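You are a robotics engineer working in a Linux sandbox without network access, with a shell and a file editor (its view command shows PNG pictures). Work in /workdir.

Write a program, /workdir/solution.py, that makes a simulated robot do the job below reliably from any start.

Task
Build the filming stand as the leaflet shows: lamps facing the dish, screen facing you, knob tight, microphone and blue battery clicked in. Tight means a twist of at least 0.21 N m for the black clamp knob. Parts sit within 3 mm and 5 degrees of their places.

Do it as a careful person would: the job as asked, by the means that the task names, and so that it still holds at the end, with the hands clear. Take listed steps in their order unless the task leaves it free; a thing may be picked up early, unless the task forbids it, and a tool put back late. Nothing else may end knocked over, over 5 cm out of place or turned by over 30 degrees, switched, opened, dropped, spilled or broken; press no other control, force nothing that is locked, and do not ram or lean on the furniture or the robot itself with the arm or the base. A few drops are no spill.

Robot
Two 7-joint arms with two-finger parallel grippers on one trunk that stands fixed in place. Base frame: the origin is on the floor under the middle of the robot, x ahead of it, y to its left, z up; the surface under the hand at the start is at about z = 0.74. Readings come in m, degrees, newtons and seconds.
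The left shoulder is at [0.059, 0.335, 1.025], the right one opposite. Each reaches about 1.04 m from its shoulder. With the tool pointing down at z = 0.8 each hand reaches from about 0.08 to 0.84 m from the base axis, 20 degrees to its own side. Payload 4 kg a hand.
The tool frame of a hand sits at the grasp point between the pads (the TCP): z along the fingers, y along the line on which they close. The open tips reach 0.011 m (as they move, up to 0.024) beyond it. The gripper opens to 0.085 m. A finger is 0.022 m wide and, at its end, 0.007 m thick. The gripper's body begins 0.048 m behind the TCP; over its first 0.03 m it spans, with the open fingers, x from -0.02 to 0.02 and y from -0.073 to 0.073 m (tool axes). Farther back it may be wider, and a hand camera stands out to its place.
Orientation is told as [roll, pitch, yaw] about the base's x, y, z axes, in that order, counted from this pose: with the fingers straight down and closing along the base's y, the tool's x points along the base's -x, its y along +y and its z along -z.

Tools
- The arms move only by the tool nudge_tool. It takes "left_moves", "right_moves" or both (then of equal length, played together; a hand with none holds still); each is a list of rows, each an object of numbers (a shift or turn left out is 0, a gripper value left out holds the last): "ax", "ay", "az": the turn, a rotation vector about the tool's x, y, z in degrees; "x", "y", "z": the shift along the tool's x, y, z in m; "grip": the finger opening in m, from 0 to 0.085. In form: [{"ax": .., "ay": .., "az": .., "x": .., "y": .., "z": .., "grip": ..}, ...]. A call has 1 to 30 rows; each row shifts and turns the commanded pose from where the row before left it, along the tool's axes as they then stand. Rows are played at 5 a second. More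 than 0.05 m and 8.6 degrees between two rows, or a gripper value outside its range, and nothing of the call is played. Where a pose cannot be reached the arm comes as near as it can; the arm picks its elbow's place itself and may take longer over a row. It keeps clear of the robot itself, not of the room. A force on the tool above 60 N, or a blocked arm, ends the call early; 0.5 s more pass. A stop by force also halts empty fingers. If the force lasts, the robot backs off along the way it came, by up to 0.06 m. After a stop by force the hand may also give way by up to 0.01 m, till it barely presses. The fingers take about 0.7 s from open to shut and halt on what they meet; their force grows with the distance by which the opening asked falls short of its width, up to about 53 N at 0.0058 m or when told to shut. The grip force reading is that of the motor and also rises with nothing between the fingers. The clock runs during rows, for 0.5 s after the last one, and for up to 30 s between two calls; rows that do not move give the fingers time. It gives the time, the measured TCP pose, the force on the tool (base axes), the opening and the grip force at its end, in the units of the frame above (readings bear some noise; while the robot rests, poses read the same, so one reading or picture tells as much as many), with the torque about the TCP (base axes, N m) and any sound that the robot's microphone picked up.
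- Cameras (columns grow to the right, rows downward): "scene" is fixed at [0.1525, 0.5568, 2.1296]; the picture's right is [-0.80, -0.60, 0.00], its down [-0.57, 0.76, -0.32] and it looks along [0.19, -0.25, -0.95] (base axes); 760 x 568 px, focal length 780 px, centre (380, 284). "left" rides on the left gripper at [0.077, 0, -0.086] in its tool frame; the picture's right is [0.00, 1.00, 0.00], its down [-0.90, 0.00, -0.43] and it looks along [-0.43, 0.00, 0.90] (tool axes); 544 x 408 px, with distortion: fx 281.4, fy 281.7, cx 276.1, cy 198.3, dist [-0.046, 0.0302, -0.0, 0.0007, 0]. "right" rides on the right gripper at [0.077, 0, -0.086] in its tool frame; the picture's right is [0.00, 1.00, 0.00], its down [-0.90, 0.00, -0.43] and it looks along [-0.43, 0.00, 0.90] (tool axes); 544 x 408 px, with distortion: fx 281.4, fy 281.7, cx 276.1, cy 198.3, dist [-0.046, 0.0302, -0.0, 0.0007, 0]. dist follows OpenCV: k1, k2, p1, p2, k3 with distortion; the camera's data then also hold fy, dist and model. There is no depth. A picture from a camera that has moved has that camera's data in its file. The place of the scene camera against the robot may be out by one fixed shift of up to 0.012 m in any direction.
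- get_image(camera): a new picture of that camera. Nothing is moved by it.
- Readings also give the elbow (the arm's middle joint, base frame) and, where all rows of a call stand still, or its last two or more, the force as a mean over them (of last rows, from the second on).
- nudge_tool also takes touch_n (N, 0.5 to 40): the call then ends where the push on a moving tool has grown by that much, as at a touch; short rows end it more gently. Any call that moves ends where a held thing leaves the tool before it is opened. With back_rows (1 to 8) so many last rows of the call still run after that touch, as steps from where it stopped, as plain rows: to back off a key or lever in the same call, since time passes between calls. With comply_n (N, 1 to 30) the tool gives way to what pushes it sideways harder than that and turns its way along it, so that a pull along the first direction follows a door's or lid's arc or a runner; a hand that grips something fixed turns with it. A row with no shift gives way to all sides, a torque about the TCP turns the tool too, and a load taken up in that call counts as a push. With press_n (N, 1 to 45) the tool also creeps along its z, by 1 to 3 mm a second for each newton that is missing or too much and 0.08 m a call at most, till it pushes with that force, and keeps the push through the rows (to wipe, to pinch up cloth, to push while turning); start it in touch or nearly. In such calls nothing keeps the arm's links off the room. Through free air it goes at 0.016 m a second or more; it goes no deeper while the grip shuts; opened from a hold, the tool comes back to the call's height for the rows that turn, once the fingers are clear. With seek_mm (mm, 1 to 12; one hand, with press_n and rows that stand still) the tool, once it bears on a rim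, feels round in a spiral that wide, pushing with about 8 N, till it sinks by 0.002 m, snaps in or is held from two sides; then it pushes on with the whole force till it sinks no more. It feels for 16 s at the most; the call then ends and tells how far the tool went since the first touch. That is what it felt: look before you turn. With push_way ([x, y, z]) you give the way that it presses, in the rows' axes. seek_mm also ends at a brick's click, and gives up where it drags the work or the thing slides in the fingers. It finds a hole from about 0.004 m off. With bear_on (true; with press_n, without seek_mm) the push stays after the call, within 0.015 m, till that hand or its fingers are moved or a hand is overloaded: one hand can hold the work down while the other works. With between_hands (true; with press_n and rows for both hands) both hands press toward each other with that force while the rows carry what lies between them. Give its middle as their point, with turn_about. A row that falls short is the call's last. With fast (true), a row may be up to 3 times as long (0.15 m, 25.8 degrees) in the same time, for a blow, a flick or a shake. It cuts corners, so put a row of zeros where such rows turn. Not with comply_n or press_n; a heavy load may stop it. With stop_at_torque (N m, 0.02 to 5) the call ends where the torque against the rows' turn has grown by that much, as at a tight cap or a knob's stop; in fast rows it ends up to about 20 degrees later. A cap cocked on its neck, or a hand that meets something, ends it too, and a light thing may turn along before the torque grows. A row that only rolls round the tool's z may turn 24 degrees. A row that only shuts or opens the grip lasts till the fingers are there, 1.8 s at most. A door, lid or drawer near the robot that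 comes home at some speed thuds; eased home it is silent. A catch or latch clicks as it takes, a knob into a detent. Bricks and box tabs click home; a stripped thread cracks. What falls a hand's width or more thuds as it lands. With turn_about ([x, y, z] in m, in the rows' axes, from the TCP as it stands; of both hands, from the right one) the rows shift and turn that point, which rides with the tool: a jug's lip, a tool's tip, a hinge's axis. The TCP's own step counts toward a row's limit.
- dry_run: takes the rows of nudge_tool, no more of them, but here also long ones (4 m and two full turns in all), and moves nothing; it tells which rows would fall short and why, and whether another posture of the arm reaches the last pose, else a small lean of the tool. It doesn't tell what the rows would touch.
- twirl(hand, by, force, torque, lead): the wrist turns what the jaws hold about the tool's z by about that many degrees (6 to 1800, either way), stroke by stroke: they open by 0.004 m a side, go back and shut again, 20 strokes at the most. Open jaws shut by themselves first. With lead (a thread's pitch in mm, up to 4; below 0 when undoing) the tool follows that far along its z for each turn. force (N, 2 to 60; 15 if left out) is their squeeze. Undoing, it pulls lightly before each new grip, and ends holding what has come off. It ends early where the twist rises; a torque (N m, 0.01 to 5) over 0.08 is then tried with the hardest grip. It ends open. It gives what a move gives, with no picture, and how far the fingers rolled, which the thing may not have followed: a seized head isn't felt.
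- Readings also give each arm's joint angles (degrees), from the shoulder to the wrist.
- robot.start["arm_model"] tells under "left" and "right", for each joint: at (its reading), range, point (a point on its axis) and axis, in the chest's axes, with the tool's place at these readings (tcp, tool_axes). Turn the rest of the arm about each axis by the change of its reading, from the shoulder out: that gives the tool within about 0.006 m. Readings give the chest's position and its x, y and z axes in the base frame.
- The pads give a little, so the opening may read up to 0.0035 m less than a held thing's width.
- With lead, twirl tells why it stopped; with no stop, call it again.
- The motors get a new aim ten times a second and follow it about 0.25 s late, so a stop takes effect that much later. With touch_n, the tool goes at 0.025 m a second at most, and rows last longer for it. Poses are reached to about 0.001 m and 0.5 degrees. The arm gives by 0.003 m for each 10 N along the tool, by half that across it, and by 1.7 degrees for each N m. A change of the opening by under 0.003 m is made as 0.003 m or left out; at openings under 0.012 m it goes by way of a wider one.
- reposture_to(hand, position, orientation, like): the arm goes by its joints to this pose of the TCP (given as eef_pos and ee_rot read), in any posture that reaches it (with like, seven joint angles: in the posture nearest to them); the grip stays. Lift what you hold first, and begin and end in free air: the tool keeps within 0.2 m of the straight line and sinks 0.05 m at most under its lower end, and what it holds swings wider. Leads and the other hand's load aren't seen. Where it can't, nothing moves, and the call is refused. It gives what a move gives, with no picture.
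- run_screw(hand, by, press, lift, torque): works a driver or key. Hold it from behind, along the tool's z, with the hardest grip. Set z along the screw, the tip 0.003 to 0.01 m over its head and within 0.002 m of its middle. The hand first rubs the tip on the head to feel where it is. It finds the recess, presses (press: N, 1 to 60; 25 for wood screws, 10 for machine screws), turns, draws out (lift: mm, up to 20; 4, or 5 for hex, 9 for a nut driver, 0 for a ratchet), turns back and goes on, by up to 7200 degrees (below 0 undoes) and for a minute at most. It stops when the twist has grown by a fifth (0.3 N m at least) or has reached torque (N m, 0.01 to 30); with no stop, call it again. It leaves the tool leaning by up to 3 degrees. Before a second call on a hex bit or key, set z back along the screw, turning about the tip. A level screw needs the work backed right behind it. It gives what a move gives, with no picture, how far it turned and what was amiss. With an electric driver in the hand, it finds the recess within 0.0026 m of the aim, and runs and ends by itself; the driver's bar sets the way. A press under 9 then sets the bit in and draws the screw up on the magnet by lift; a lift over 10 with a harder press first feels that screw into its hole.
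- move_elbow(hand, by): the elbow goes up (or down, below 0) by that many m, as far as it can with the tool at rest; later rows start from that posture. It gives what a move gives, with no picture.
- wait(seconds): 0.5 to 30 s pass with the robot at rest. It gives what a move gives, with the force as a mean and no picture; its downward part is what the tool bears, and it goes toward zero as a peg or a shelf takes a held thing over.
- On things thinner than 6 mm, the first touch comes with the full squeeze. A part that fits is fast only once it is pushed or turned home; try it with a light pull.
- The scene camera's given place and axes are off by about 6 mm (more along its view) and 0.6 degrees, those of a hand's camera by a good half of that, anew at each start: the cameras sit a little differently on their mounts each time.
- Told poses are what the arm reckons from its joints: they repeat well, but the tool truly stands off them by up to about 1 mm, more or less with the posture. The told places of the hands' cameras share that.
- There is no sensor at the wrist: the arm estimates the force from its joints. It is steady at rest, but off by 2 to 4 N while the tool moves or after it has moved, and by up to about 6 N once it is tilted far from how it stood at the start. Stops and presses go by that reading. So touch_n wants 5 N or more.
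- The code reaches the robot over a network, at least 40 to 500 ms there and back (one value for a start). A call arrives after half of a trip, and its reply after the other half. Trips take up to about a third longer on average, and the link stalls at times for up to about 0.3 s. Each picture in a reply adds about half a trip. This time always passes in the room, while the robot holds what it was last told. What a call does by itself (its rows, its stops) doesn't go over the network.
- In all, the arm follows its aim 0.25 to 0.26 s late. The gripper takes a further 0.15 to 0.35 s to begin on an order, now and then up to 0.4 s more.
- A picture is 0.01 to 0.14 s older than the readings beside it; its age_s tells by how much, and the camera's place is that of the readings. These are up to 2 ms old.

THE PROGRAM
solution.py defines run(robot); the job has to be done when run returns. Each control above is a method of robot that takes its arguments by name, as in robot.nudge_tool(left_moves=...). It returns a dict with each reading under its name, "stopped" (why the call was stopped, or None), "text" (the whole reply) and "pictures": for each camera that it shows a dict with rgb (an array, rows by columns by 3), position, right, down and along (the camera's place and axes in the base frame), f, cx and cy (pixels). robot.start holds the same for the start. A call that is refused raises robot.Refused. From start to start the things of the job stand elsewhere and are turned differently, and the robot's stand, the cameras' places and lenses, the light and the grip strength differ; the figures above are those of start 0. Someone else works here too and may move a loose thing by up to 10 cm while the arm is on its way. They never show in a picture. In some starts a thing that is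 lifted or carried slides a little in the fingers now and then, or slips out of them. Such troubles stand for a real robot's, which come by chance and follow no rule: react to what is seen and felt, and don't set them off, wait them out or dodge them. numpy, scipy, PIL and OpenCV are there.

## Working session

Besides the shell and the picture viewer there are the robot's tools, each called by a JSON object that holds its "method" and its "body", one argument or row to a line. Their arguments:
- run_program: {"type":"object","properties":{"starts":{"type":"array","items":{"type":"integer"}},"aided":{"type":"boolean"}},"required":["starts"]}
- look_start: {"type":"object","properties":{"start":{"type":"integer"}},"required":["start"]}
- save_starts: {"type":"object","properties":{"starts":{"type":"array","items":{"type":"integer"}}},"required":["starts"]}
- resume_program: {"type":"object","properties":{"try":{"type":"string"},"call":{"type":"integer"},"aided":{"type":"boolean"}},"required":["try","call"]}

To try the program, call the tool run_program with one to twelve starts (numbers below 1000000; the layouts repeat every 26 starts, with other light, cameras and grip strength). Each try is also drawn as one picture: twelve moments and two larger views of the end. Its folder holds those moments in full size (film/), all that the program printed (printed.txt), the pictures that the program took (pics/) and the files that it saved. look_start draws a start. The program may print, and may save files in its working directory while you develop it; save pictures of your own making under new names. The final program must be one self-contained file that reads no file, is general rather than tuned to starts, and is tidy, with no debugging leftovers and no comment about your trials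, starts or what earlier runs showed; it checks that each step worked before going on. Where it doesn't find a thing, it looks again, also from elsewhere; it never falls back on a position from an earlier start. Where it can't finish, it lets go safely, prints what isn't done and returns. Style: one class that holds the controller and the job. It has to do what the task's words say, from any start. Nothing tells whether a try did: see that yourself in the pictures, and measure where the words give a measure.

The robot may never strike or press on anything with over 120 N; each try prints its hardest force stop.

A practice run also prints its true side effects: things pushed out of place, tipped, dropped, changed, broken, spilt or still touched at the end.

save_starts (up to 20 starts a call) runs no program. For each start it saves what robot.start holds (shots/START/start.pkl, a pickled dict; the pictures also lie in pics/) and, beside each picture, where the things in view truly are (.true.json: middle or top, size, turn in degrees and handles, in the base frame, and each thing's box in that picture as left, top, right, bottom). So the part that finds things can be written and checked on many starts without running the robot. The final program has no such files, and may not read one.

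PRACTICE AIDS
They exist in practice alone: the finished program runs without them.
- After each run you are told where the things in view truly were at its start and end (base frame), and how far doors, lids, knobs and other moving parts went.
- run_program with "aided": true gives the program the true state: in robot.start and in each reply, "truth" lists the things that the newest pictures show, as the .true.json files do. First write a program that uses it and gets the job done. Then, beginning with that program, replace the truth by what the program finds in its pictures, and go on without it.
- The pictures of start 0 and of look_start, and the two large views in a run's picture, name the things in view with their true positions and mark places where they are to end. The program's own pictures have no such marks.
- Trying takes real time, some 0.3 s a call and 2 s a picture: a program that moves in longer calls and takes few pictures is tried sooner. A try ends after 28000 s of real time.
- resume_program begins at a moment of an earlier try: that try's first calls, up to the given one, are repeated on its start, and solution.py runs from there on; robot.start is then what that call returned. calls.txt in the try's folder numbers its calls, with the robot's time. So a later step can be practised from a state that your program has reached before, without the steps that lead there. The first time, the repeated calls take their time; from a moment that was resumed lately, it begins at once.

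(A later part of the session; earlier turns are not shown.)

```bash
cd /workdir && wc -l src/* && cat src/d_arm.py
```

```text
   430 src/a_geometry.py
    78 src/b_parts.py
   287 src/c_vision.py
   443 src/c_z_search.py
   233 src/d_arm.py
   240 src/d_grasp.py
  1263 src/e_job.py
  2974 total


# ---------------------------------------------------------------------------------------------
# The hand's shape and the arm's kinematics.
# ---------------------------------------------------------------------------------------------

OPEN = 0.085
DOWN = np.diag([-1.0, 1.0, -1.0])
MOUNT = pose(np.stack([EY, turn(EY, -25.5) @ -EX, turn(EY, -25.5) @ EZ], 1), (0.077, 0, -0.086))


def tip_reach(opening):
    """How far the fingertips stand beyond the TCP at an opening."""
    return 0.011 - 0.044 + np.sqrt(0.0575 ** 2 - (np.asarray(opening) / 2 - 0.0055) ** 2)


def bar(start, end, width, thickness):
    """A box between two points of the tool's y-z plane (millimetres)."""
    start, end = np.array([0, *start]) * MM, np.array([0, *end]) * MM
    sizes = np.array([width * MM, thickness * MM, np.linalg.norm(end - start)])
    return pose(swing(EZ, unit(end - start)), (start + end) / 2), sizes / 2


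def finger_boxes(opening):
    """The two finger ends in the tool frame."""
    gap, tip = opening / MM / 2, tip_reach(opening) / MM
    pads = [block(22, 7, tip - 37.5, tip, 0, side * (gap + 3.5)) for side in (-1, 1)]
    backs = [block(17, 7, tip - 40, tip - 6, 0, side * (gap + 10)) for side in (-1, 1)]
    return box_set([as_box(b) for b in pads + backs])


def link_boxes(opening):
    """The fingers' links and the palm in the tool frame."""
    gap, tip = opening / MM / 2, tip_reach(opening) / MM
    crank = [np.interp(gap, (0, 20, 42.5), values) for values in ((58, 64, 66), (-66, -80, -96))]
    boxes = [as_box(block(38, 44, -70, -48)), as_box(block(38, 88, -100, -66))]
    for side in np.array([(-1, 1), (1, 1)]):
        boxes += [bar(side * (gap + 8, tip - 41), side * (13, -84), 38, 13),
                  bar(side * (gap + 6, tip - 42), side * (gap + 33, tip - 51), 28, 14),
                  bar(side * (gap + 28, tip - 48), side * crank, 22, 14)]
    return box_set(boxes)


WRIST = box_set([as_box(block(76, 76, -160, -97)), as_box(block(88, 88, -355, -160)),
                 as_box(block(22, 34, -124, -81, -44)), as_box(block(36, 96, -180, -143, 50)),
                 as_box(block(36, 10, -128, -102, 54)), (MOUNT @ at(z=-14), np.array([14, 14, 14]) * MM)])


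def hand_boxes(opening):
    return joined([finger_boxes(opening), link_boxes(opening), WRIST])


def make_arm(model, chest):
    """The joints of an arm in the base frame, from the robot's own description of it."""
    return Record(zero=np.array(model['at']), limits=np.array(model['range']).T,
                  points=apply(chest, model['point']), axes=unit(model['axis']) @ chest[:3, :3].T,
                  tool=chest @ pose(Rotation.from_matrix(np.transpose(model['tool_axes'])).as_matrix(), model['tcp']))


def forward(arm, joints):
    """Tool poses, joint points and joint axes for an (n, 7) array of joint angles."""
    steps = turn(arm.axes, joints - arm.zero)
    r, p = np.eye(3), np.zeros((len(joints), 3))
    points, axes = [], []
    for k in range(7):
        points.append(r @ arm.points[k] + p)
        r = r @ steps[:, k]
        axes.append(r @ arm.axes[k])
        p = points[-1] - r @ arm.points[k]
    return pose(r, p) @ arm.tool, np.stack(points, 1), np.stack(axes, 1)


def joint_step(arm, joints, wanted):
    """The smallest change of the joints toward a tool pose, and what was amiss before it."""
    (now,), (points,), (axes,) = forward(arm, joints[None])
    error = np.r_[wanted[:3, 3] - now[:3, 3], rotation_vector(wanted[:3, :3] @ now[:3, :3].T)]
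    jacobian = np.hstack([np.cross(axes, now[:3, 3] - points), axes]).T
    step = jacobian.T @ np.linalg.solve(jacobian @ jacobian.T + 1e-4 * np.eye(6), error)
    return joints + np.degrees(step), np.abs(error).max()


def followed(arm, joints, poses):
    """The joint angles that the arm would take along the poses, or None if it would fall short."""
    track = [joints]
    low = np.minimum(arm.limits[0] + (5, 5, 5, 14, 5, 3, 5), joints - 0.5)
    high = np.maximum(arm.limits[1] - (5, 5, 5, 3, 5, 3, 5), joints + 0.5)
    for t in poses:
        for _ in range(4):
            joints, amiss = joint_step(arm, joints, t)
            if amiss < 0.004:
                break
        if amiss > 0.004 or (joints < low).any() or (joints > high).any() or np.abs(joints - track[-1]).max() > 45:
            return None
        track.append(joints)
    return np.array(track[1:])


def limb_frames(arm, joints):
    """Frames in the middle of the upper arm and the forearm, with z along them."""
    points = forward(arm, joints)[1]
    start, end = points[:, [1, 3]].reshape(-1, 3), points[:, [3, 5]].reshape(-1, 3)
    along = unit(end - start)
    across = unit(np.cross(along, (0.01, 0.02, 1)))
    return pose(np.stack([across, np.cross(along, across), along], -1), (start + end) / 2).reshape(-1, 2, 4, 4)


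LIMBS = [box_set([as_box(block(100, 100, -length / 2, length / 2))]) for length in (500, 400)]


def limb_gap(arm, joints, obstacles):
    """How near the upper arm and the forearm come to the obstacles in any of these postures."""
    return min(box_gaps(limb, frames, obstacles).min()
               for limb, frames in zip(LIMBS, limb_frames(arm, joints).swapaxes(0, 1)))


def arm_boxes(arm, joints, tool, opening):
    return joined([placed(hand_boxes(opening), tool), *map(placed, LIMBS, limb_frames(arm, joints[None])[0])])


def strain(arm, tools):
    """How awkward tool poses are for an arm with its elbow up: about 0 if easy, infinite if out of reach."""
    shoulder = arm.points[1]
    upper, fore, hand = np.linalg.norm(np.diff([*arm.points[[1, 3, 5]], arm.tool[:3, 3]], axis=0), axis=1)
    offset = tools[..., :3, 3] - hand * tools[..., :3, 2] - shoulder
    reach, way = np.linalg.norm(offset, axis=-1), unit(offset)
    along = (upper ** 2 - fore ** 2 + reach ** 2) / (2 * reach)
    across = np.sqrt(np.maximum(upper ** 2 - along ** 2, 0))
    elbow = along[..., None] * way + across[..., None] * unit(EZ - way * way[..., 2:])
    bend = angle_between(offset - elbow, tools[..., :3, 2])
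    cost = (np.maximum(reach - 0.66, 0) / 0.04) ** 2 + (np.maximum(0.36 - reach, 0) / 0.06) ** 2
    lean = np.degrees(np.arcsin(np.clip(np.sum(unit(offset * (1, 1, 0)) * elbow, -1) / upper, -1, 1)))
    forearm = ((offset - elbow)[..., None, :] @ tools[..., :3, :2])[..., 0, :]
    roll = np.abs(np.degrees(np.arctan2(forearm[..., 1], forearm[..., 0])))
    cost += (np.maximum(bend - 95, 0) / 12) ** 2 + (np.maximum(32 - bend, 0) / 12) ** 2
    cost += (np.maximum(15 - lean, 0) / 6) ** 2 + (np.maximum(roll - 152, 0) / 14) ** 2
    feasible = (reach < 0.72) & (reach > 0.27) & (bend < 112) & (lean > 0) & (offset[..., 0] > 0)
    return np.where(feasible, cost, np.inf)


def reach_across(arm, tools):
    """By how many degrees tool poses have an arm point across the chest, which swings its elbow toward the mast."""
    offset = tools[..., :3, 3] - np.linalg.norm(arm.tool[:3, 3] - arm.points[5]) * tools[..., :3, 2] - arm.points[1]
    return np.degrees(np.arctan2(-np.sign(arm.points[1, 1]) * offset[..., 1], offset[..., 0]))


def elbow_swivel(arm, joints):
    """By how many degrees the elbow is swung away from its highest place."""
    shoulder, elbow, wrist = forward(arm, joints[None])[1][0, [1, 3, 5]]
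    return angle_between(np.cross(wrist - shoulder, elbow - shoulder), np.cross(wrist - shoulder, EZ))


def straight_way(start, end, step=0.045, turn_step=8.2, long_way=False):
    """Tool poses on the straight way to `end`: z swings the short way round while the tool rolls about it."""
    tilt = swing(start[:3, 2], end[:3, 2])
    roll = heading(((tilt @ start[:3, :3]).T @ end[:3, :3])[:, 0])
    roll -= 360 * np.sign(roll) * long_way
    shift = end[:3, 3] - start[:3, 3]
    count = int(np.ceil(max(np.linalg.norm(shift) / step, np.hypot(angle_of(tilt), roll) / turn_step, 1e-6)))
    shares = np.arange(1, count + 1) / count
    tilts = Rotation.from_rotvec(shares[:, None] * rotation_vector(tilt)).as_matrix()
    return pose(tilts @ start[:3, :3] @ turn(EZ, shares * roll), start[:3, 3] + shares[:, None] * shift)


def rows_along(start, poses):
    """The rows for nudge_tool that take the tool through the poses."""
    steps = inverse(np.concatenate([start[None], poses[:-1]])) @ poses
    values = np.hstack([steps[:, :3, 3], np.degrees(rotation_vector(steps[:, :3, :3]))])
    return [dict(zip(('x', 'y', 'z', 'ax', 'ay', 'az'), map(float, row))) for row in values]


LIFTS = sorted(itertools.product((0, 0.03, 0.07, 0.12, 0.17, 0.23), repeat=2),
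               key=lambda pair: sum(pair) + 0.3 * max(pair))
# A lift may slant: its share toward the shoulder, and how far that is swung aside.
SLANTS = [(0, 0), (0.3, 0), (0.6, 0), (1, 0), (0.5, -55), (0.5, 55)]


def plan_route(arm, joints, start, goal, body, obstacles, margin=0.02):
    """A way up, across and down for the hand's boxes: its corners and the joint angles at its end, or None."""
    def clear(poses, least):
        return box_gaps(body, poses, obstacles).min() >= least

    @functools.cache
    def corner(end, lift):
        foot = (start, goal)[end]
        inward = unit((arm.points[1] - foot[:3, 3]) * (1, 1, 0))
        shares, swings = np.transpose(SLANTS if lift else SLANTS[:1])
        tops = shifted(foot, lift * (EZ + shares[:, None] * (turn(EZ, swings) @ inward)))
        costs = (strain(arm, tops) if lift else 0) + 3 * shares + np.abs(swings) / 50
        costs[box_gaps(body, tops, obstacles) < margin] = np.inf
        least = min(box_gaps(body, foot, obstacles)[0] - 2 * MM, 6 * MM)
        return next((top for top in tops[cheapest(costs)] if clear(straight_way(foot, top, 0.02), least)), None)

    for long_way in (False, True):
        misses = 0
        for rise, fall in LIFTS:
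            up, over = corner(0, rise), corner(1, fall)
            if up is None or over is None or not clear(straight_way(up, over, 0.025, 8, long_way), margin - 3 * MM):
                continue
            legs = [(start, up, False), (up, over, long_way), (over, goal, False)]
            poses = np.concatenate([straight_way(a, b, 0.05, 15, far) for a, b, far in legs])
            track = followed(arm, joints, poses)
            if track is not None and limb_gap(arm, track, obstacles) > 2 * margin - 0.03:
                return Record(legs=legs, joints=track[-1])
            misses += 1
            if misses == 2:
                break
    return None


def joint_way(arm, joints, goal, body, obstacles):
    """Joint angles, a small step apart, on a clear way from one posture to another; or None."""
    span = np.abs(goal - joints).max()
    for spread in np.linspace(0.03 * span, 45, 40):
        shares = np.linspace(0, 1, 5 * int((span + 3 * spread) / 20 + 1) + 1)[1:, None]
        detour = 4 * shares * (1 - shares) * spread * CHANCE.normal(size=7)
        way = np.clip(joints + shares * (goal - joints) + detour, *arm.limits)
        if min(box_gaps(body, forward(arm, way)[0], obstacles).min(), limb_gap(arm, way, obstacles)) > 0.012:
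            return way[4::5]
    return None


def tool_rotation(yaw, pitch=0, roll=0):
    return turn(EZ, yaw) @ turn(EY, pitch) @ turn(EX, roll) @ DOWN


SIGHT = turn(EY, -12) @ EZ
STANCES = tool_rotation(*np.array(list(itertools.product(
    range(0, 360, 15), range(-55, 40, 15), (-25, -12, 0, 12, 25)))).T)


def viewpoints(target, distance):
    """Tool poses from which the hand's camera sees a point well clear of the fingers."""
    return pose(STANCES, target - STANCES @ (distance * SIGHT + MOUNT[:3, 3]))
```

```bash
cd /workdir && sed -n 1,520p src/e_job.py
```

```text
# ---------------------------------------------------------------------------------------------
# The job.
# ---------------------------------------------------------------------------------------------

def leaflet_step(name, kind, host, seat, depth, clicks=False, press=(0, 0)):
    """A part's seat in its host, how deep it goes in and where on its top it is pushed home (millimetres)."""
    top = SHAPES[kind].corners[:, 2].max()
    return Record(name=name, kind=kind, host=host, seat=seat, depth=depth * MM, clicks=clicks,
                  press=np.array([press[0] * MM, press[1] * MM, top]))


STEPS = [
    leaflet_step('reflector card', 'card', 'base', at(0, 26, 15), 14),
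    leaflet_step('dish', 'dish', 'base', at(0, -30, 15), 4),
    leaflet_step('monitor', 'monitor', 'base', at(-78, 72, 15), 20),
    leaflet_step('power bank', 'power bank', 'base', at(78, 72, 15), 20),
    leaflet_step('left stalk', 'stalk', 'base', at(-100, -30, 15), 25),
    leaflet_step('right stalk', 'stalk', 'base', at(100, -30, 15), 25),
    leaflet_step('left lamp', 'head', 'left stalk', at(3, 0, 70, 90), 20),
    leaflet_step('right lamp', 'head', 'right stalk', at(-3, 0, 70, -90), 20),
    leaflet_step('left diffuser', 'diffuser', 'left lamp', at(0, -12.65, 4.5), 45.5),
    leaflet_step('right diffuser', 'diffuser', 'right lamp', at(0, -12.65, 4.5), 45.5),
    leaflet_step('left lamp battery', 'yellow battery', 'left lamp', at(0, 5, 28), 22),
    leaflet_step('right lamp battery', 'yellow battery', 'right lamp', at(0, 5, 28), 22),
    leaflet_step('column', 'column', 'base', at(0, 70, 15), 50),
    leaflet_step('boom', 'boom', 'column', at(0, -32.5, 146), 24, press=(0, 50)),
    leaflet_step('knob', 'knob', 'boom', at(0, 32.5, 32), 8),
    leaflet_step('microphone', 'microphone', 'boom', at(0, 80.3, 18), 14, clicks=True),
    leaflet_step('camera', 'camera', 'boom', at(0, -67.5, 4), 15),
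    leaflet_step('windshield', 'windshield', 'microphone', at(0, 0, 35), 25),
    leaflet_step('blue battery', 'blue battery', 'camera', at(0, 0, 28), 19, clicks=True),
]
TRAYS = ('grey tray', 'beige tray')
HOLDERS = [('card', 'grey tray', at(-75, 35, 10)), ('monitor', 'grey tray', at(80, 35, 10)),
           ('column', 'grey tray', at(-105, 115, 10)), ('stalk', 'grey tray', at(-20, 115, 10)),
           ('stalk', 'grey tray', at(40, 115, 10)), ('diffuser', 'beige tray', at(-100, 110, 10)),
           ('diffuser', 'beige tray', at(-10, 110, 10))]
SEARCH_ORDER = ['boom', 'dish', 'windshield', 'yellow battery', 'blue battery', 'monitor', 'head', 'camera',
                'microphone', 'knob', 'card', 'power bank', 'diffuser', 'column', 'stalk']
DARK_KINDS = ('head', 'camera', 'microphone', 'knob')  # these may be taken for one another
KNOB_PITCH, KNOB_TWIST = 1.25, 0.36
FACING_YAW = -90
BASE_LIFT = 0.02
HEAVIEST = 7  # newtons: a part's weight with the error of the force reading
GIVE = 0.3 * MM  # of the arm along the tool, for each newton

HANDS = ('left', 'right')
OTHER = {'left': 'right', 'right': 'left'}
SIDE = {'left': 1, 'right': -1}
EASY_POSTURES = {'left': [-38, 15, 0, 81, 0, 84, 126], 'right': [-22, 9, 0, 88, 0, 83, 118]}
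ROOM = box_set([as_box(block(1100, 2400, 0, TABLE / MM, 750)),  # the table, the trunk, and the mast with a wide berth
                as_box(block(500, 1100, 0, 880, -80)), as_box(block(220, 220, 0, 2000, -110))])
WALL = box_set([as_box(block(2000, 200, 0, 2000, 500, -900))])  # counted from the middle of the work
IN_HOLDER = spreads(0.02, 3, 2, 0.02)

# How surely a pose is known, and along which axes it is searched anew.
FLAT = spreads(0.05, 4, 4, 0.2), ON_TABLE
LEANING = spreads(1, 4, 4, 0.6), np.diag([0.2, 0.2, 1, 1, 1, 0])
SEATED = spreads(0.8, 1.5, 1.5, 0.3), np.diag([0.2, 0.2, 0.3, 1, 1, 0])
HEAVY = spreads(0.02, 1, 2, 0.02), ON_TABLE


class StandBuilder:
    """Drives the robot, keeps track of where everything is, and works through the leaflet."""

    def __init__(self, robot):
        self.robot, self.readings = robot, dict(robot.start)
        chest = pose(np.transpose(robot.start['chest axes']), robot.start['chest position'])
        self.arms = {hand: make_arm(robot.start['arm_model'][hand], chest) for hand in HANDS}
        self.tools = {hand: self.read_tool(hand) for hand in HANDS}
        self.told_mounts = {hand: [] for hand in HANDS}
        self.corrections = {hand: np.eye(4) for hand in HANDS}
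        self.tried = {hand: [] for hand in HANDS}
        self.furniture, self.parts, self.built, self.held = {}, [], {}, {}
        self.unseen = box_set([as_box(block(900, 2000, 0, 975, 700))])
        self.edge, self.middle, self.clicked = None, 0.1, False

    # ----- The robot's state ------------------------------------------------------------------

    def read_tool(self, hand):
        roll, pitch, yaw = self.readings[f'{hand}_ee_rot']
        return pose(tool_rotation(yaw, pitch, roll), self.readings[f'{hand}_eef_pos'])

    def set_tool(self, hand, tool):
        self.tools[hand] = tool
        if hand in self.held:
            self.held[hand].pose = tool @ inverse(self.held[hand].grasp.pose)

    def joints(self, hand):
        return np.array(self.readings[f'{hand}_joint angles'], float)

    def opening(self, hand):
        return float(np.clip(self.readings[f'{hand}_width'], 0, OPEN))

    def call(self, control, **arguments):
        try:
            reply = getattr(self.robot, control)(**arguments)
        except self.robot.Refused as refusal:
            raise RuntimeError(f'{control} was refused: {refusal}') from refusal
        self.readings.update(reply)
        self.clicked |= any(sound in str(reply.get('heard')) for sound in ('click', 'snap'))
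        for hand in HANDS:
            self.set_tool(hand, self.read_tool(hand))
        return reply

    def spans(self, hand, grasp):
        """Whether the fingers squeeze and stand as they do in this grasp."""
        least = 0 if grasp.shut else max(0.3 * grasp.width, grasp.width - 0.007)
        return self.opening(hand) > least and self.readings[f'{hand}_grasp_force'] > 1.5

    def check_hold(self, hand):
        """Raises if the hand should hold a part and its fingers have shut further than that allows."""
        part = self.held.get(hand)
        if part and not self.spans(hand, part.grasp):
            part.doubtful, part.grasp.width = True, max(self.opening(hand), 0.005)
            if self.spans(hand, part.grasp):
                raise RuntimeError(f'the {part.kind} has turned in the {hand} hand')
            del self.held[hand]
            raise RuntimeError(f'the {part.kind} slipped out of the {hand} hand')

    # ----- What stands where --------------------------------------------------------------------

    def things(self, *without):
        everything = [*self.furniture.values(), *self.parts]
        return [thing for thing in everything
                if thing.pose is not None and not any(thing is other for other in without)]

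    def known(self, *without):
        return [(thing.shape, thing.pose) for thing in self.things(*without)]

    def scenery(self, *without):
        """The boxes of the ground (table and plates) and of everything that stands on it."""
        ground, others = [ROOM], [self.unseen, placed(WALL, pose(position=self.middle * EY))]
        for thing in self.things(*without):
            boxes = placed(thing.shape.hull, thing.pose)
            plates = int(thing.shape.floor > 0)
            ground.append(some(boxes, slice(plates)))
            others.append(some(boxes, slice(plates, None)))
        return joined(ground), joined(others)

    def arm_boxes(self, hand):
        return arm_boxes(self.arms[hand], self.joints(hand), self.tools[hand], self.opening(hand))

    def obstacles(self, hand):
        return joined([*self.scenery(self.held.get(hand)), self.arm_boxes(OTHER[hand])])

    def body(self, hand):
        """The boxes of the hand and of what it holds, in the tool frame."""
        part = self.held.get(hand)
        return loaded_hand(part.shape, part.grasp) if part else hand_boxes(self.opening(hand))

    def add_part(self, kind, t):
        self.parts.append(Record(kind=kind, shape=SHAPES[kind], pose=t, doubtful=t is None,
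                                 grasp=None, jammed=False, keyed=False))
        return self.parts[-1]

    def is_loose(self, part):
        return not any(part is other for other in [*self.built.values(), *self.held.values()])

    def move_stand(self, name, t):
        """Notes a new pose for a built part; whatever is built on it goes along."""
        change = t @ inverse(self.built[name].pose)
        for step in STEPS:
            if step.host == name and step.name in self.built:
                self.move_stand(step.name, change @ self.built[step.name].pose)
        self.built[name].pose = t

    # ----- Moving -----------------------------------------------------------------------------

    def play_together(self, rows, **options):
        """Plays equally many rows for each of some hands and tells why they were stopped, if they were."""
        stopped = None
        for first in range(0, max(map(len, rows.values()), default=0), 30):
            if not stopped:
                moves = {f'{hand}_moves': rows[hand][first:first + 30] for hand in rows}
                stopped = self.call('nudge_tool', **moves, **options)['stopped']
        return stopped

    def play(self, hand, rows, **options):
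        stopped = self.play_together({hand: rows}, **options)
        self.check_hold(hand)
        return stopped

    def shift_to(self, hand, goal, step=0.02, opening=None):
        """A short straight move through free air; a hand that starts from a push may need a second go."""
        rows = [] if opening is None else [{'grip': opening}]
        for _ in range(2):
            way = straight_way(self.tools[hand], goal, step, 6)
            stopped = self.play(hand, rows + rows_along(self.tools[hand], way) + [{}])
            short = np.linalg.norm(goal[:3, 3] - self.tools[hand][:3, 3])
            if stopped or short < 0.004:
                break
        if stopped or short > 0.008:
            raise RuntimeError(f'the {hand} hand did not arrive: {stopped or "it fell short"}')

    def feel_to(self, hand, goal, force=8):
        """A slow straight move that ends at a touch; tells by how much it fell short."""
        self.play(hand, rows_along(self.tools[hand], straight_way(self.tools[hand], goal, 0.004, 1.5)), touch_n=force)
        return np.linalg.norm(goal[:3, 3] - self.tools[hand][:3, 3])

    def grip(self, hand, opening):
        self.call('nudge_tool', **{f'{hand}_moves': [{'grip': opening}, {}]})

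    def let_go(self, hand):
        part = self.held.pop(hand)
        self.grip(hand, best_opening(part.grasp.width, self.tools[hand], *self.scenery(part)))

    def rise(self, hand, least=0.03):
        """Goes straight up until the hand and its load are clear of everything."""
        goal = cleared(self.body(hand), self.tools[hand], joined(self.scenery(self.held.get(hand))), least)
        self.shift_to(hand, goal, 0.012 if hand in self.held else 0.025)

    def route(self, hand, goals, margins=(0.02,)):
        """A route to the first of the goals that has one, with the widest of the margins that allows one; or None."""
        task = self.body(hand), self.obstacles(hand)
        routes = (plan_route(self.arms[hand], self.joints(hand), self.tools[hand], goal, *task, margin)
                  for margin in margins for goal in goals)
        return next(filter(None, routes), None)

    def way_out(self, hand):
        """A route to the resting pose, or else to some pose high at the arm's own side; or None."""
        rest, now = self.rest_pose(hand), self.tools[hand][:3, :3]
        goals = [pose(r, rest[:3, 3] + shift) for shift in (0, (0.1, -0.2 * SIDE[hand], 0.03))
                 for r in (rest[:3, :3], swing(now[:, 2], -EZ) @ now, now)]
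        return self.route(hand, goals, (0.02, 0.012, 0.007))

    def rest_joints(self, hand):
        arm, easy = self.arms[hand], np.array(EASY_POSTURES[hand], float)
        return followed(arm, easy, straight_way(forward(arm, easy[None])[0][0], self.rest_pose(hand)))[-1]

    def resting_boxes(self, hand):
        return arm_boxes(self.arms[hand], self.rest_joints(hand), self.rest_pose(hand), OPEN)

    def route_from_rest(self, hand, goal, body, obstacles, margin=0.02):
        """The route that the arm would take from its resting posture, or None."""
        return plan_route(self.arms[hand], self.rest_joints(hand), self.rest_pose(hand), goal, body, obstacles, margin)

    def follow(self, hand, route):
        loaded = hand in self.held
        pace, rows = (0.04, 8.2) if loaded else (0.07, 17), []
        for start, end, long_way in route.legs:
            if np.abs(start - end).max() > 1e-6:
                rows += rows_along(start, straight_way(start, end, *pace, long_way)) + [{}]
        stopped = self.play(hand, rows + [{}], fast=not loaded)
        miss = inverse(route.legs[-1][1]) @ self.tools[hand]
        if stopped or np.linalg.norm(miss[:3, 3]) > 0.012 or angle_of(miss) > 6:
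            raise RuntimeError(f'the {hand} hand did not arrive: {stopped or "it fell short"}')

    def raise_elbow(self, hand):
        if elbow_swivel(self.arms[hand], self.joints(hand)) > 28:
            self.call('move_elbow', hand=hand, by=0.3)

    def travel(self, hand, goal):
        """Takes the hand to a pose clear of things, by way of its resting posture if need be."""
        route = self.route(hand, [goal], (0.02, 0.015))
        if route is None:
            self.unwind(hand)
            route = self.route(hand, [goal], (0.02, 0.015, 0.012))
        if route is None:
            raise RuntimeError(f'there is no way for the {hand} hand')
        self.follow(hand, route)
        self.raise_elbow(hand)

    def unwind(self, hand):
        """Brings the arm back to an easy posture at its side."""
        route, arm = self.way_out(hand), self.arms[hand]
        if route:
            self.follow(hand, route)
        else:
            self.shift_to(hand, shifted(self.tools[hand], max(1.1 - self.tools[hand][2, 3], 0) * EZ), 0.03)
        way = joint_way(arm, self.joints(hand), self.rest_joints(hand), self.body(hand), self.obstacles(hand))
        if way is None:
            raise RuntimeError(f'the {hand} arm has no room to unwind')
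        for joints, tool in zip(way, forward(arm, way)[0]):
            angles = Rotation.from_matrix(tool[:3, :3] @ DOWN).as_euler('xyz', degrees=True)
            self.call('reposture_to', hand=hand, position=tool[:3, 3].tolist(), orientation=angles.tolist(),
                      like=joints.tolist())
            self.check_hold(hand)

    def rest_pose(self, hand):
        return pose(tool_rotation(90 * SIDE[hand]), (0.41, self.middle + 0.53 * SIDE[hand], 1.07))

    def rest(self, hand):
        if np.linalg.norm(self.tools[hand][:3, 3] - self.rest_pose(hand)[:3, 3]) > 0.03:
            self.travel(hand, self.rest_pose(hand))
        if np.abs(self.joints(hand) - self.rest_joints(hand)).max() > 70:
            self.unwind(hand)

    def freest_first(self):
        """The hands in the order in which they can leave: an empty one first, and one that the other doesn't hem in."""
        return sorted(HANDS, key=lambda hand: (self.way_out(hand) is None, hand in self.held))

    # ----- Looking ----------------------------------------------------------------------------

    def view_of(self, hand, picture):
        told = camera_pose(picture)
        self.told_mounts[hand].append(inverse(self.read_tool(hand)) @ told)
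        mount = np.median(self.told_mounts[hand], 0)
        self.set_tool(hand, told @ inverse(pose(Rotation.from_matrix(mount[:3, :3]).as_matrix(), mount[:3, 3])))
        fingers = placed(joined([finger_boxes(self.opening(hand)), link_boxes(self.opening(hand))]), self.tools[hand])
        blinds = joined([fingers, self.arm_boxes(OTHER[hand])])
        return make_view(picture, hand, self.tools[hand], blinds, self.corrections[hand])

    def look(self, hand):
        return self.view_of(hand, self.robot.get_image(camera=hand)['pictures'][hand])

    def look_at(self, hand, target, distance, sights=(-EZ,), yaw=None):
        """A list with a view of a point, taken roughly along one of the sights; empty if none can be had."""
        if self.opening(hand) < OPEN - 0.005:
            self.grip(hand, OPEN)
        arm, body, obstacles = self.arms[hand], hand_boxes(OPEN), self.obstacles(hand)
        tools = np.concatenate([viewpoints(target, distance * more) for more in (1, 1.25)])
        like = self.tools[hand][:3, :3] if yaw is None else tool_rotation(yaw, -10)
        ways = tools[:, :3, :3] @ SIGHT
        costs = (0.7 * strain(arm, tools) + (np.min([angle_between(ways, sight) for sight in sights], 0) / 14) ** 2
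                 + (angle_of(like.T @ tools[:, :3, :3]) / (70 if yaw is None else 20)) ** 2
                 + (np.maximum(reach_across(arm, tools) - 56, 0) / 5) ** 2
                 + 2 * (np.arange(len(tools)) >= len(STANCES)))
        if yaw is None:
            costs += 8 * boxes_hide(obstacles, target - distance * ways, target - 0.03 * ways, -2 * MM)
        order = cheapest(costs, 500)
        order = order[box_gaps(body, tools[order], obstacles) > 0.021]
        for tool in best_distinct(ANY_TOOL, tools[order], -costs[order], 0.04, 12):
            route = self.route(hand, [tool])
            if route and (not self.held or plan_route(arm, route.joints, tool, self.rest_pose(hand), body, obstacles)):
                self.follow(hand, route)
                if not self.held:  # else the arm keeps the posture for which its way back is known
                    self.raise_elbow(hand)
                return [self.look(hand)]
        return []

    def look_round(self, target, distance, count=3, slant=28):
        """Views of a point from several sides, by the hand on its side."""
        hand = 'left' if target[1] > 0.02 else 'right'
        self.rest(OTHER[hand])
        yaws = CHANCE.uniform(-20, 20) + (np.arange(count) - (count - 1) / 2) * 270 / count
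        ways = turn(EZ, yaws) @ turn(EY, -slant) @ -EZ
        return [view for way in ways for view in self.look_at(hand, target, distance, [way])]

    def survey(self, offset=0):
        """Views of both trays, of the table round them and of the base."""
        views = []
        for hand, tray in zip(HANDS, (self.furniture['grey tray'], self.furniture['beige tray'])):
            self.rest(OTHER[hand])
            for k in range(4):
                yaw = SIDE[hand] * (25 + 85 * k + offset)
                for side in (-1, 1) if k < 2 else (1, -1):
                    target = tray.pose[:3, 3] + 0.02 * EX + side * 0.14 * turn(EZ, yaw) @ EX
                    views += self.look_at(hand, target, 0.35, yaw=yaw)
                if k < 3:
                    views += self.look_at(hand, self.built['base'].pose[:3, 3], 0.3, yaw=yaw + 20 * SIDE[hand])
        return views

    def work_area(self):
        """Two corners of the part of the table where the kit may lie."""
        trays = np.array([self.furniture[name].pose[:2, 3] for name in TRAYS])
        return np.array([self.edge, trays[:, 1].min() - 0.36]), trays.max(0) + (0.33, 0.33)

    def find_furniture(self):
        """Finds the trays, the base and the leaflet from high above, and returns the views."""
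        views = [self.view_of(hand, self.robot.start['pictures'][hand]) for hand in HANDS]
        for yaw, pitch, out in ((25, 0, 0.2), (15, -25, 0.22), (70, -10, 0.3), (25, 10, 0.4)):
            for hand in HANDS:
                wrist = pose(tool_rotation(SIDE[hand] * yaw, pitch), (0.45, 0.05 + SIDE[hand] * out, 1.42))
                self.travel(hand, wrist @ at(z=310))
                views.append(self.look(hand))
            if len(views) < 6:
                continue
            for name in ('beige tray', 'grey tray', 'base', 'leaflet'):
                if name not in self.furniture and (name != 'leaflet' or len(self.furniture) == 3):
                    middle = np.mean([thing.pose[:2, 3] for thing in self.things()] or [0], 0)
                    t = (search_leaflet(views, middle + (0.26, 0)) if name == 'leaflet'
                         else search_board(SHAPES[name], views, self.known(), (0.3, -0.7), (0.95, 0.8)))
                    if t is not None:
                        self.furniture[name] = Record(kind=name, shape=SHAPES[name], pose=t, doubtful=False, grasp=None)
            if len(self.furniture) == 4:
                self.built['base'] = self.furniture['base']
                self.middle = np.mean([self.furniture[name].pose[1, 3] for name in TRAYS])
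                return views
        raise RuntimeError('the trays, the base and the leaflet were not all found')

    def find_everything(self):
        """Surveys the table, calibrates the cameras on the trays and the base, and finds the parts."""
        views = self.find_furniture()
        tall = [placed(SHAPES[kind].hull, self.furniture[tray].pose @ place) for kind, tray, place in HOLDERS]
        self.unseen = joined([box_set([as_box(block(900, 2000, 0, 865, 700))]), *tall])
        views += self.survey()
        calibrate(views, [self.furniture[name] for name in ('base', *TRAYS)], self.corrections, self.known()[3:])
        leaflet, middle = self.furniture['leaflet'], self.built['base'].pose[:3, 3]
        again = search_leaflet(views, leaflet.pose[:2, 3])
        leaflet.pose = leaflet.pose if again is None else again
        self.edge = table_edge(views, (0.2, middle[1] - 0.45), (middle[0], middle[1] + 0.45))
        for kind, tray, place in HOLDERS:
            shape, t = SHAPES[kind], self.furniture[tray].pose @ place
            guesses = scattered(shape, np.array([t, t @ at(yaw=180)]), 100, 0.002, SLIDING)
            near = best_views(views, apply(t, shape.middle), 8)
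            found = best_of(shape, fits_from(shape, guesses, near, self.known(), MM, ON_TABLE, IN_HOLDER))
            there = is_plausible(found) and pose_distances(shape, found.pose[None], t)[0] < 2.1 * shape.radius
            self.add_part(kind, found.pose if there else None)
        for kind in SEARCH_ORDER:
            while sum(part.kind == kind for part in self.parts) < sum(step.kind == kind for step in STEPS):
                self.add_part(kind, None)
        self.find_parts([part for part in self.parts if part.pose is None], views)

    def find_parts(self, parts, views):
        """Searches the whole table for parts, those that show beyond doubt first, and looks closer at the others."""
        results = {}
        for part in parts:
            part.pose = None
        for good_enough in (is_certain, is_plausible):
            for k, part in sorted(enumerate(parts), key=lambda item: SEARCH_ORDER.index(item[1].kind)):
                if part.pose is None:
                    results[k] = self.find_in(part, views, *self.work_area(), good_enough)
        self.unseen = box_set([])
        for k, found in results.items():
            if found and not is_settled(found):
                self.look_closer(parts[k])

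    def sifted(self, views, part):
        """The views in which to seek a part: steel has no colour of its own, so known edges must not count for it."""
        steel = part.shape.paint == 'steel'
        return [unexplained(view, self.known(part), self.edge) if steel else view for view in views]

    def find_in(self, part, views, low, high, good_enough=is_plausible):
        """Searches the views for a part between two corners of the table, and notes what comes of it."""
        heights = TABLE + 0.007, TABLE + 0.007 + min(1.7 * part.shape.radius, 0.09)
        views, effort = self.sifted(views, part), 1 if good_enough is is_certain else 2
        found = search(part.shape, views, self.known(part), [*low, heights[0]], [*high, heights[1]], effort)
        found = found if found and good_enough(found) else None
        part.pose, part.doubtful = found and found.pose, not found
        return found

    def look_closer(self, part):
        """Makes sure of a part's pose from near by."""
        middle = apply(part.pose, part.shape.middle)
        views = self.sifted(self.look_round(middle, 0.17 + part.shape.radius, slant=33), part)
        if len(views) > 1:
            others = self.known(part)
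            found = fit_at(part.shape, middle, views, others)
            again = judged(part.shape, fitted(part.shape, part.pose, views, others), views, others)
            found = max((found, laid_flat(part.shape, again, views, others)), key=lambda result: result.evidence)
            good = is_plausible(found) and found.edges > 0.42 and not is_buried(part.shape, found.pose, others)
            part.pose, part.doubtful = found.pose if good else None, not good

    def find_again(self, part):
        """Looks for a part that may not be where it was: first there and near there, then on the whole table."""
        if part.pose is not None:
            middle, part.doubtful = apply(part.pose, part.shape.middle), True
            views = self.look_round((middle + (*middle[:2], TABLE)) / 2, 0.3, 4, 24)
            self.see_trays(views)
            was, others = part.pose, self.known(part)
            there = fitted(part.shape, was, views, others, spreads(2, 3, 3, 2), 3)
            still = judged(part.shape, there, self.sifted(views, part), others)
            found = self.find_in(part, views, np.maximum(middle[:2] - 0.2, self.work_area()[0]), middle[:2] + 0.2)
            elsewhere = found is None or pose_distances(part.shape, found.pose[None], was)[0] > 2 * part.shape.radius
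            if is_plausible(still) and still.edges > 0.45 and (elsewhere or still.evidence > found.evidence):
                part.pose, part.doubtful = laid_flat(part.shape, still, views, others).pose, False
            elif found and not is_settled(found):
                self.look_closer(part)
        alike = [other for other in self.parts if other.kind in DARK_KINDS and self.is_loose(other)]
        for offset, parts in ((25, [part]), (50, alike if part.kind in DARK_KINDS else [part])):
            if part.doubtful:
                self.find_parts(parts, self.survey(offset))
        if part.doubtful:
            raise RuntimeError(f'the {part.kind} is nowhere to be seen')

    def see_held(self, hand, views):
        """Measures how the held part sits between the pads, and tells whether that is about as it was thought.

        One view can only confirm and refine the pose; it takes two to follow a part that has slid.
        """
        part, tool, alone = self.held[hand], self.tools[hand], len(views) == 1
        axes, pads, middle = tool[:3, :3], apply(tool, 0.01 * EZ), apply(part.pose, part.shape.middle)
        freedom = np.diag([0.0, 1, 0, 1, 0, 1]) @ np.kron(np.eye(2), axes.T) @ across_sight(views, middle)
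        belief = spreads(2 if part.kind == 'dish' else 0.5, 2, 0.9 * len(views), 0.4, axes[:, [2, 0, 1]])
        sizes = [0.007] if alone else [0.003, 0.007, 0.014]
        found = refitted(part.shape, part.pose, views, self.known(part), belief, sizes, freedom, pads)
        unlike = found.due > 60 and found.edges < (0.15 if part.kind == FOAM else 0.3)
        if alone and (unlike or found.moved > 0.004):
            return False
        if unlike:
            raise RuntimeError(f'the {part.kind} does not sit in the hand as it should')
        if found.edges > 0.25:
            part.pose, part.grasp.pose = found.pose, inverse(found.pose) @ tool
        return found.moved < 0.007

    def see_stand(self, view, host):
        """Measures the base, and the built part that is to take the next one."""
        for name in dict.fromkeys(('base', host)):
            thing = self.built[name]
            belief, freedom = HEAVY if name == 'base' else SEATED
            found = refitted(thing.shape, thing.pose, [view], self.known(thing), belief, [0.003], freedom)
            if is_borne_out(found) and found.due > 100:
                self.move_stand(name, found.pose)
            elif found.edges < 0.2 and found.due > 500 and name == 'base':
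                thing.doubtful = True
                raise RuntimeError('the base is not where it was')

    def see_trays(self, views):
        """Notes it if a tray has been shifted; the loose parts on it have gone along."""
        for tray in (self.furniture[name] for name in TRAYS):
            others, plate = self.known(tray), placed(tray.shape.hull, tray.pose)
            found = refitted(tray.shape, tray.pose, views, others, STANDING, [0.008, 0.03], ON_TABLE)
            before = judged(tray.shape, tray.pose, views, others)
            if found.due > 800 and found.moved > 0.002 and found.edges > before.edges + 0.2:
                for part in self.things(*self.furniture.values()):
                    foot = [*apply(part.pose, part.shape.middle)[:2], TABLE + MM]
                    if self.is_loose(part) and boxes_hold(plate, [foot])[0]:
                        part.pose = found.pose @ inverse(tray.pose) @ part.pose
                tray.pose = found.pose

    def find_base_again(self):
        """Looks for the base where it was and round there; it may lie askew on something."""
        base = self.built['base']
        views = self.look_round(base.pose[:3, 3], 0.36, 3, 22)
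        others = [(thing.shape, thing.pose) for thing in self.things() if self.is_loose(thing)]
        was, results = base.pose, []
        guesses = scattered(base.shape, on_table(was)[None], 3000, 0.05, np.diag([0, 0, 0.6, 1, 1, 0]))
```

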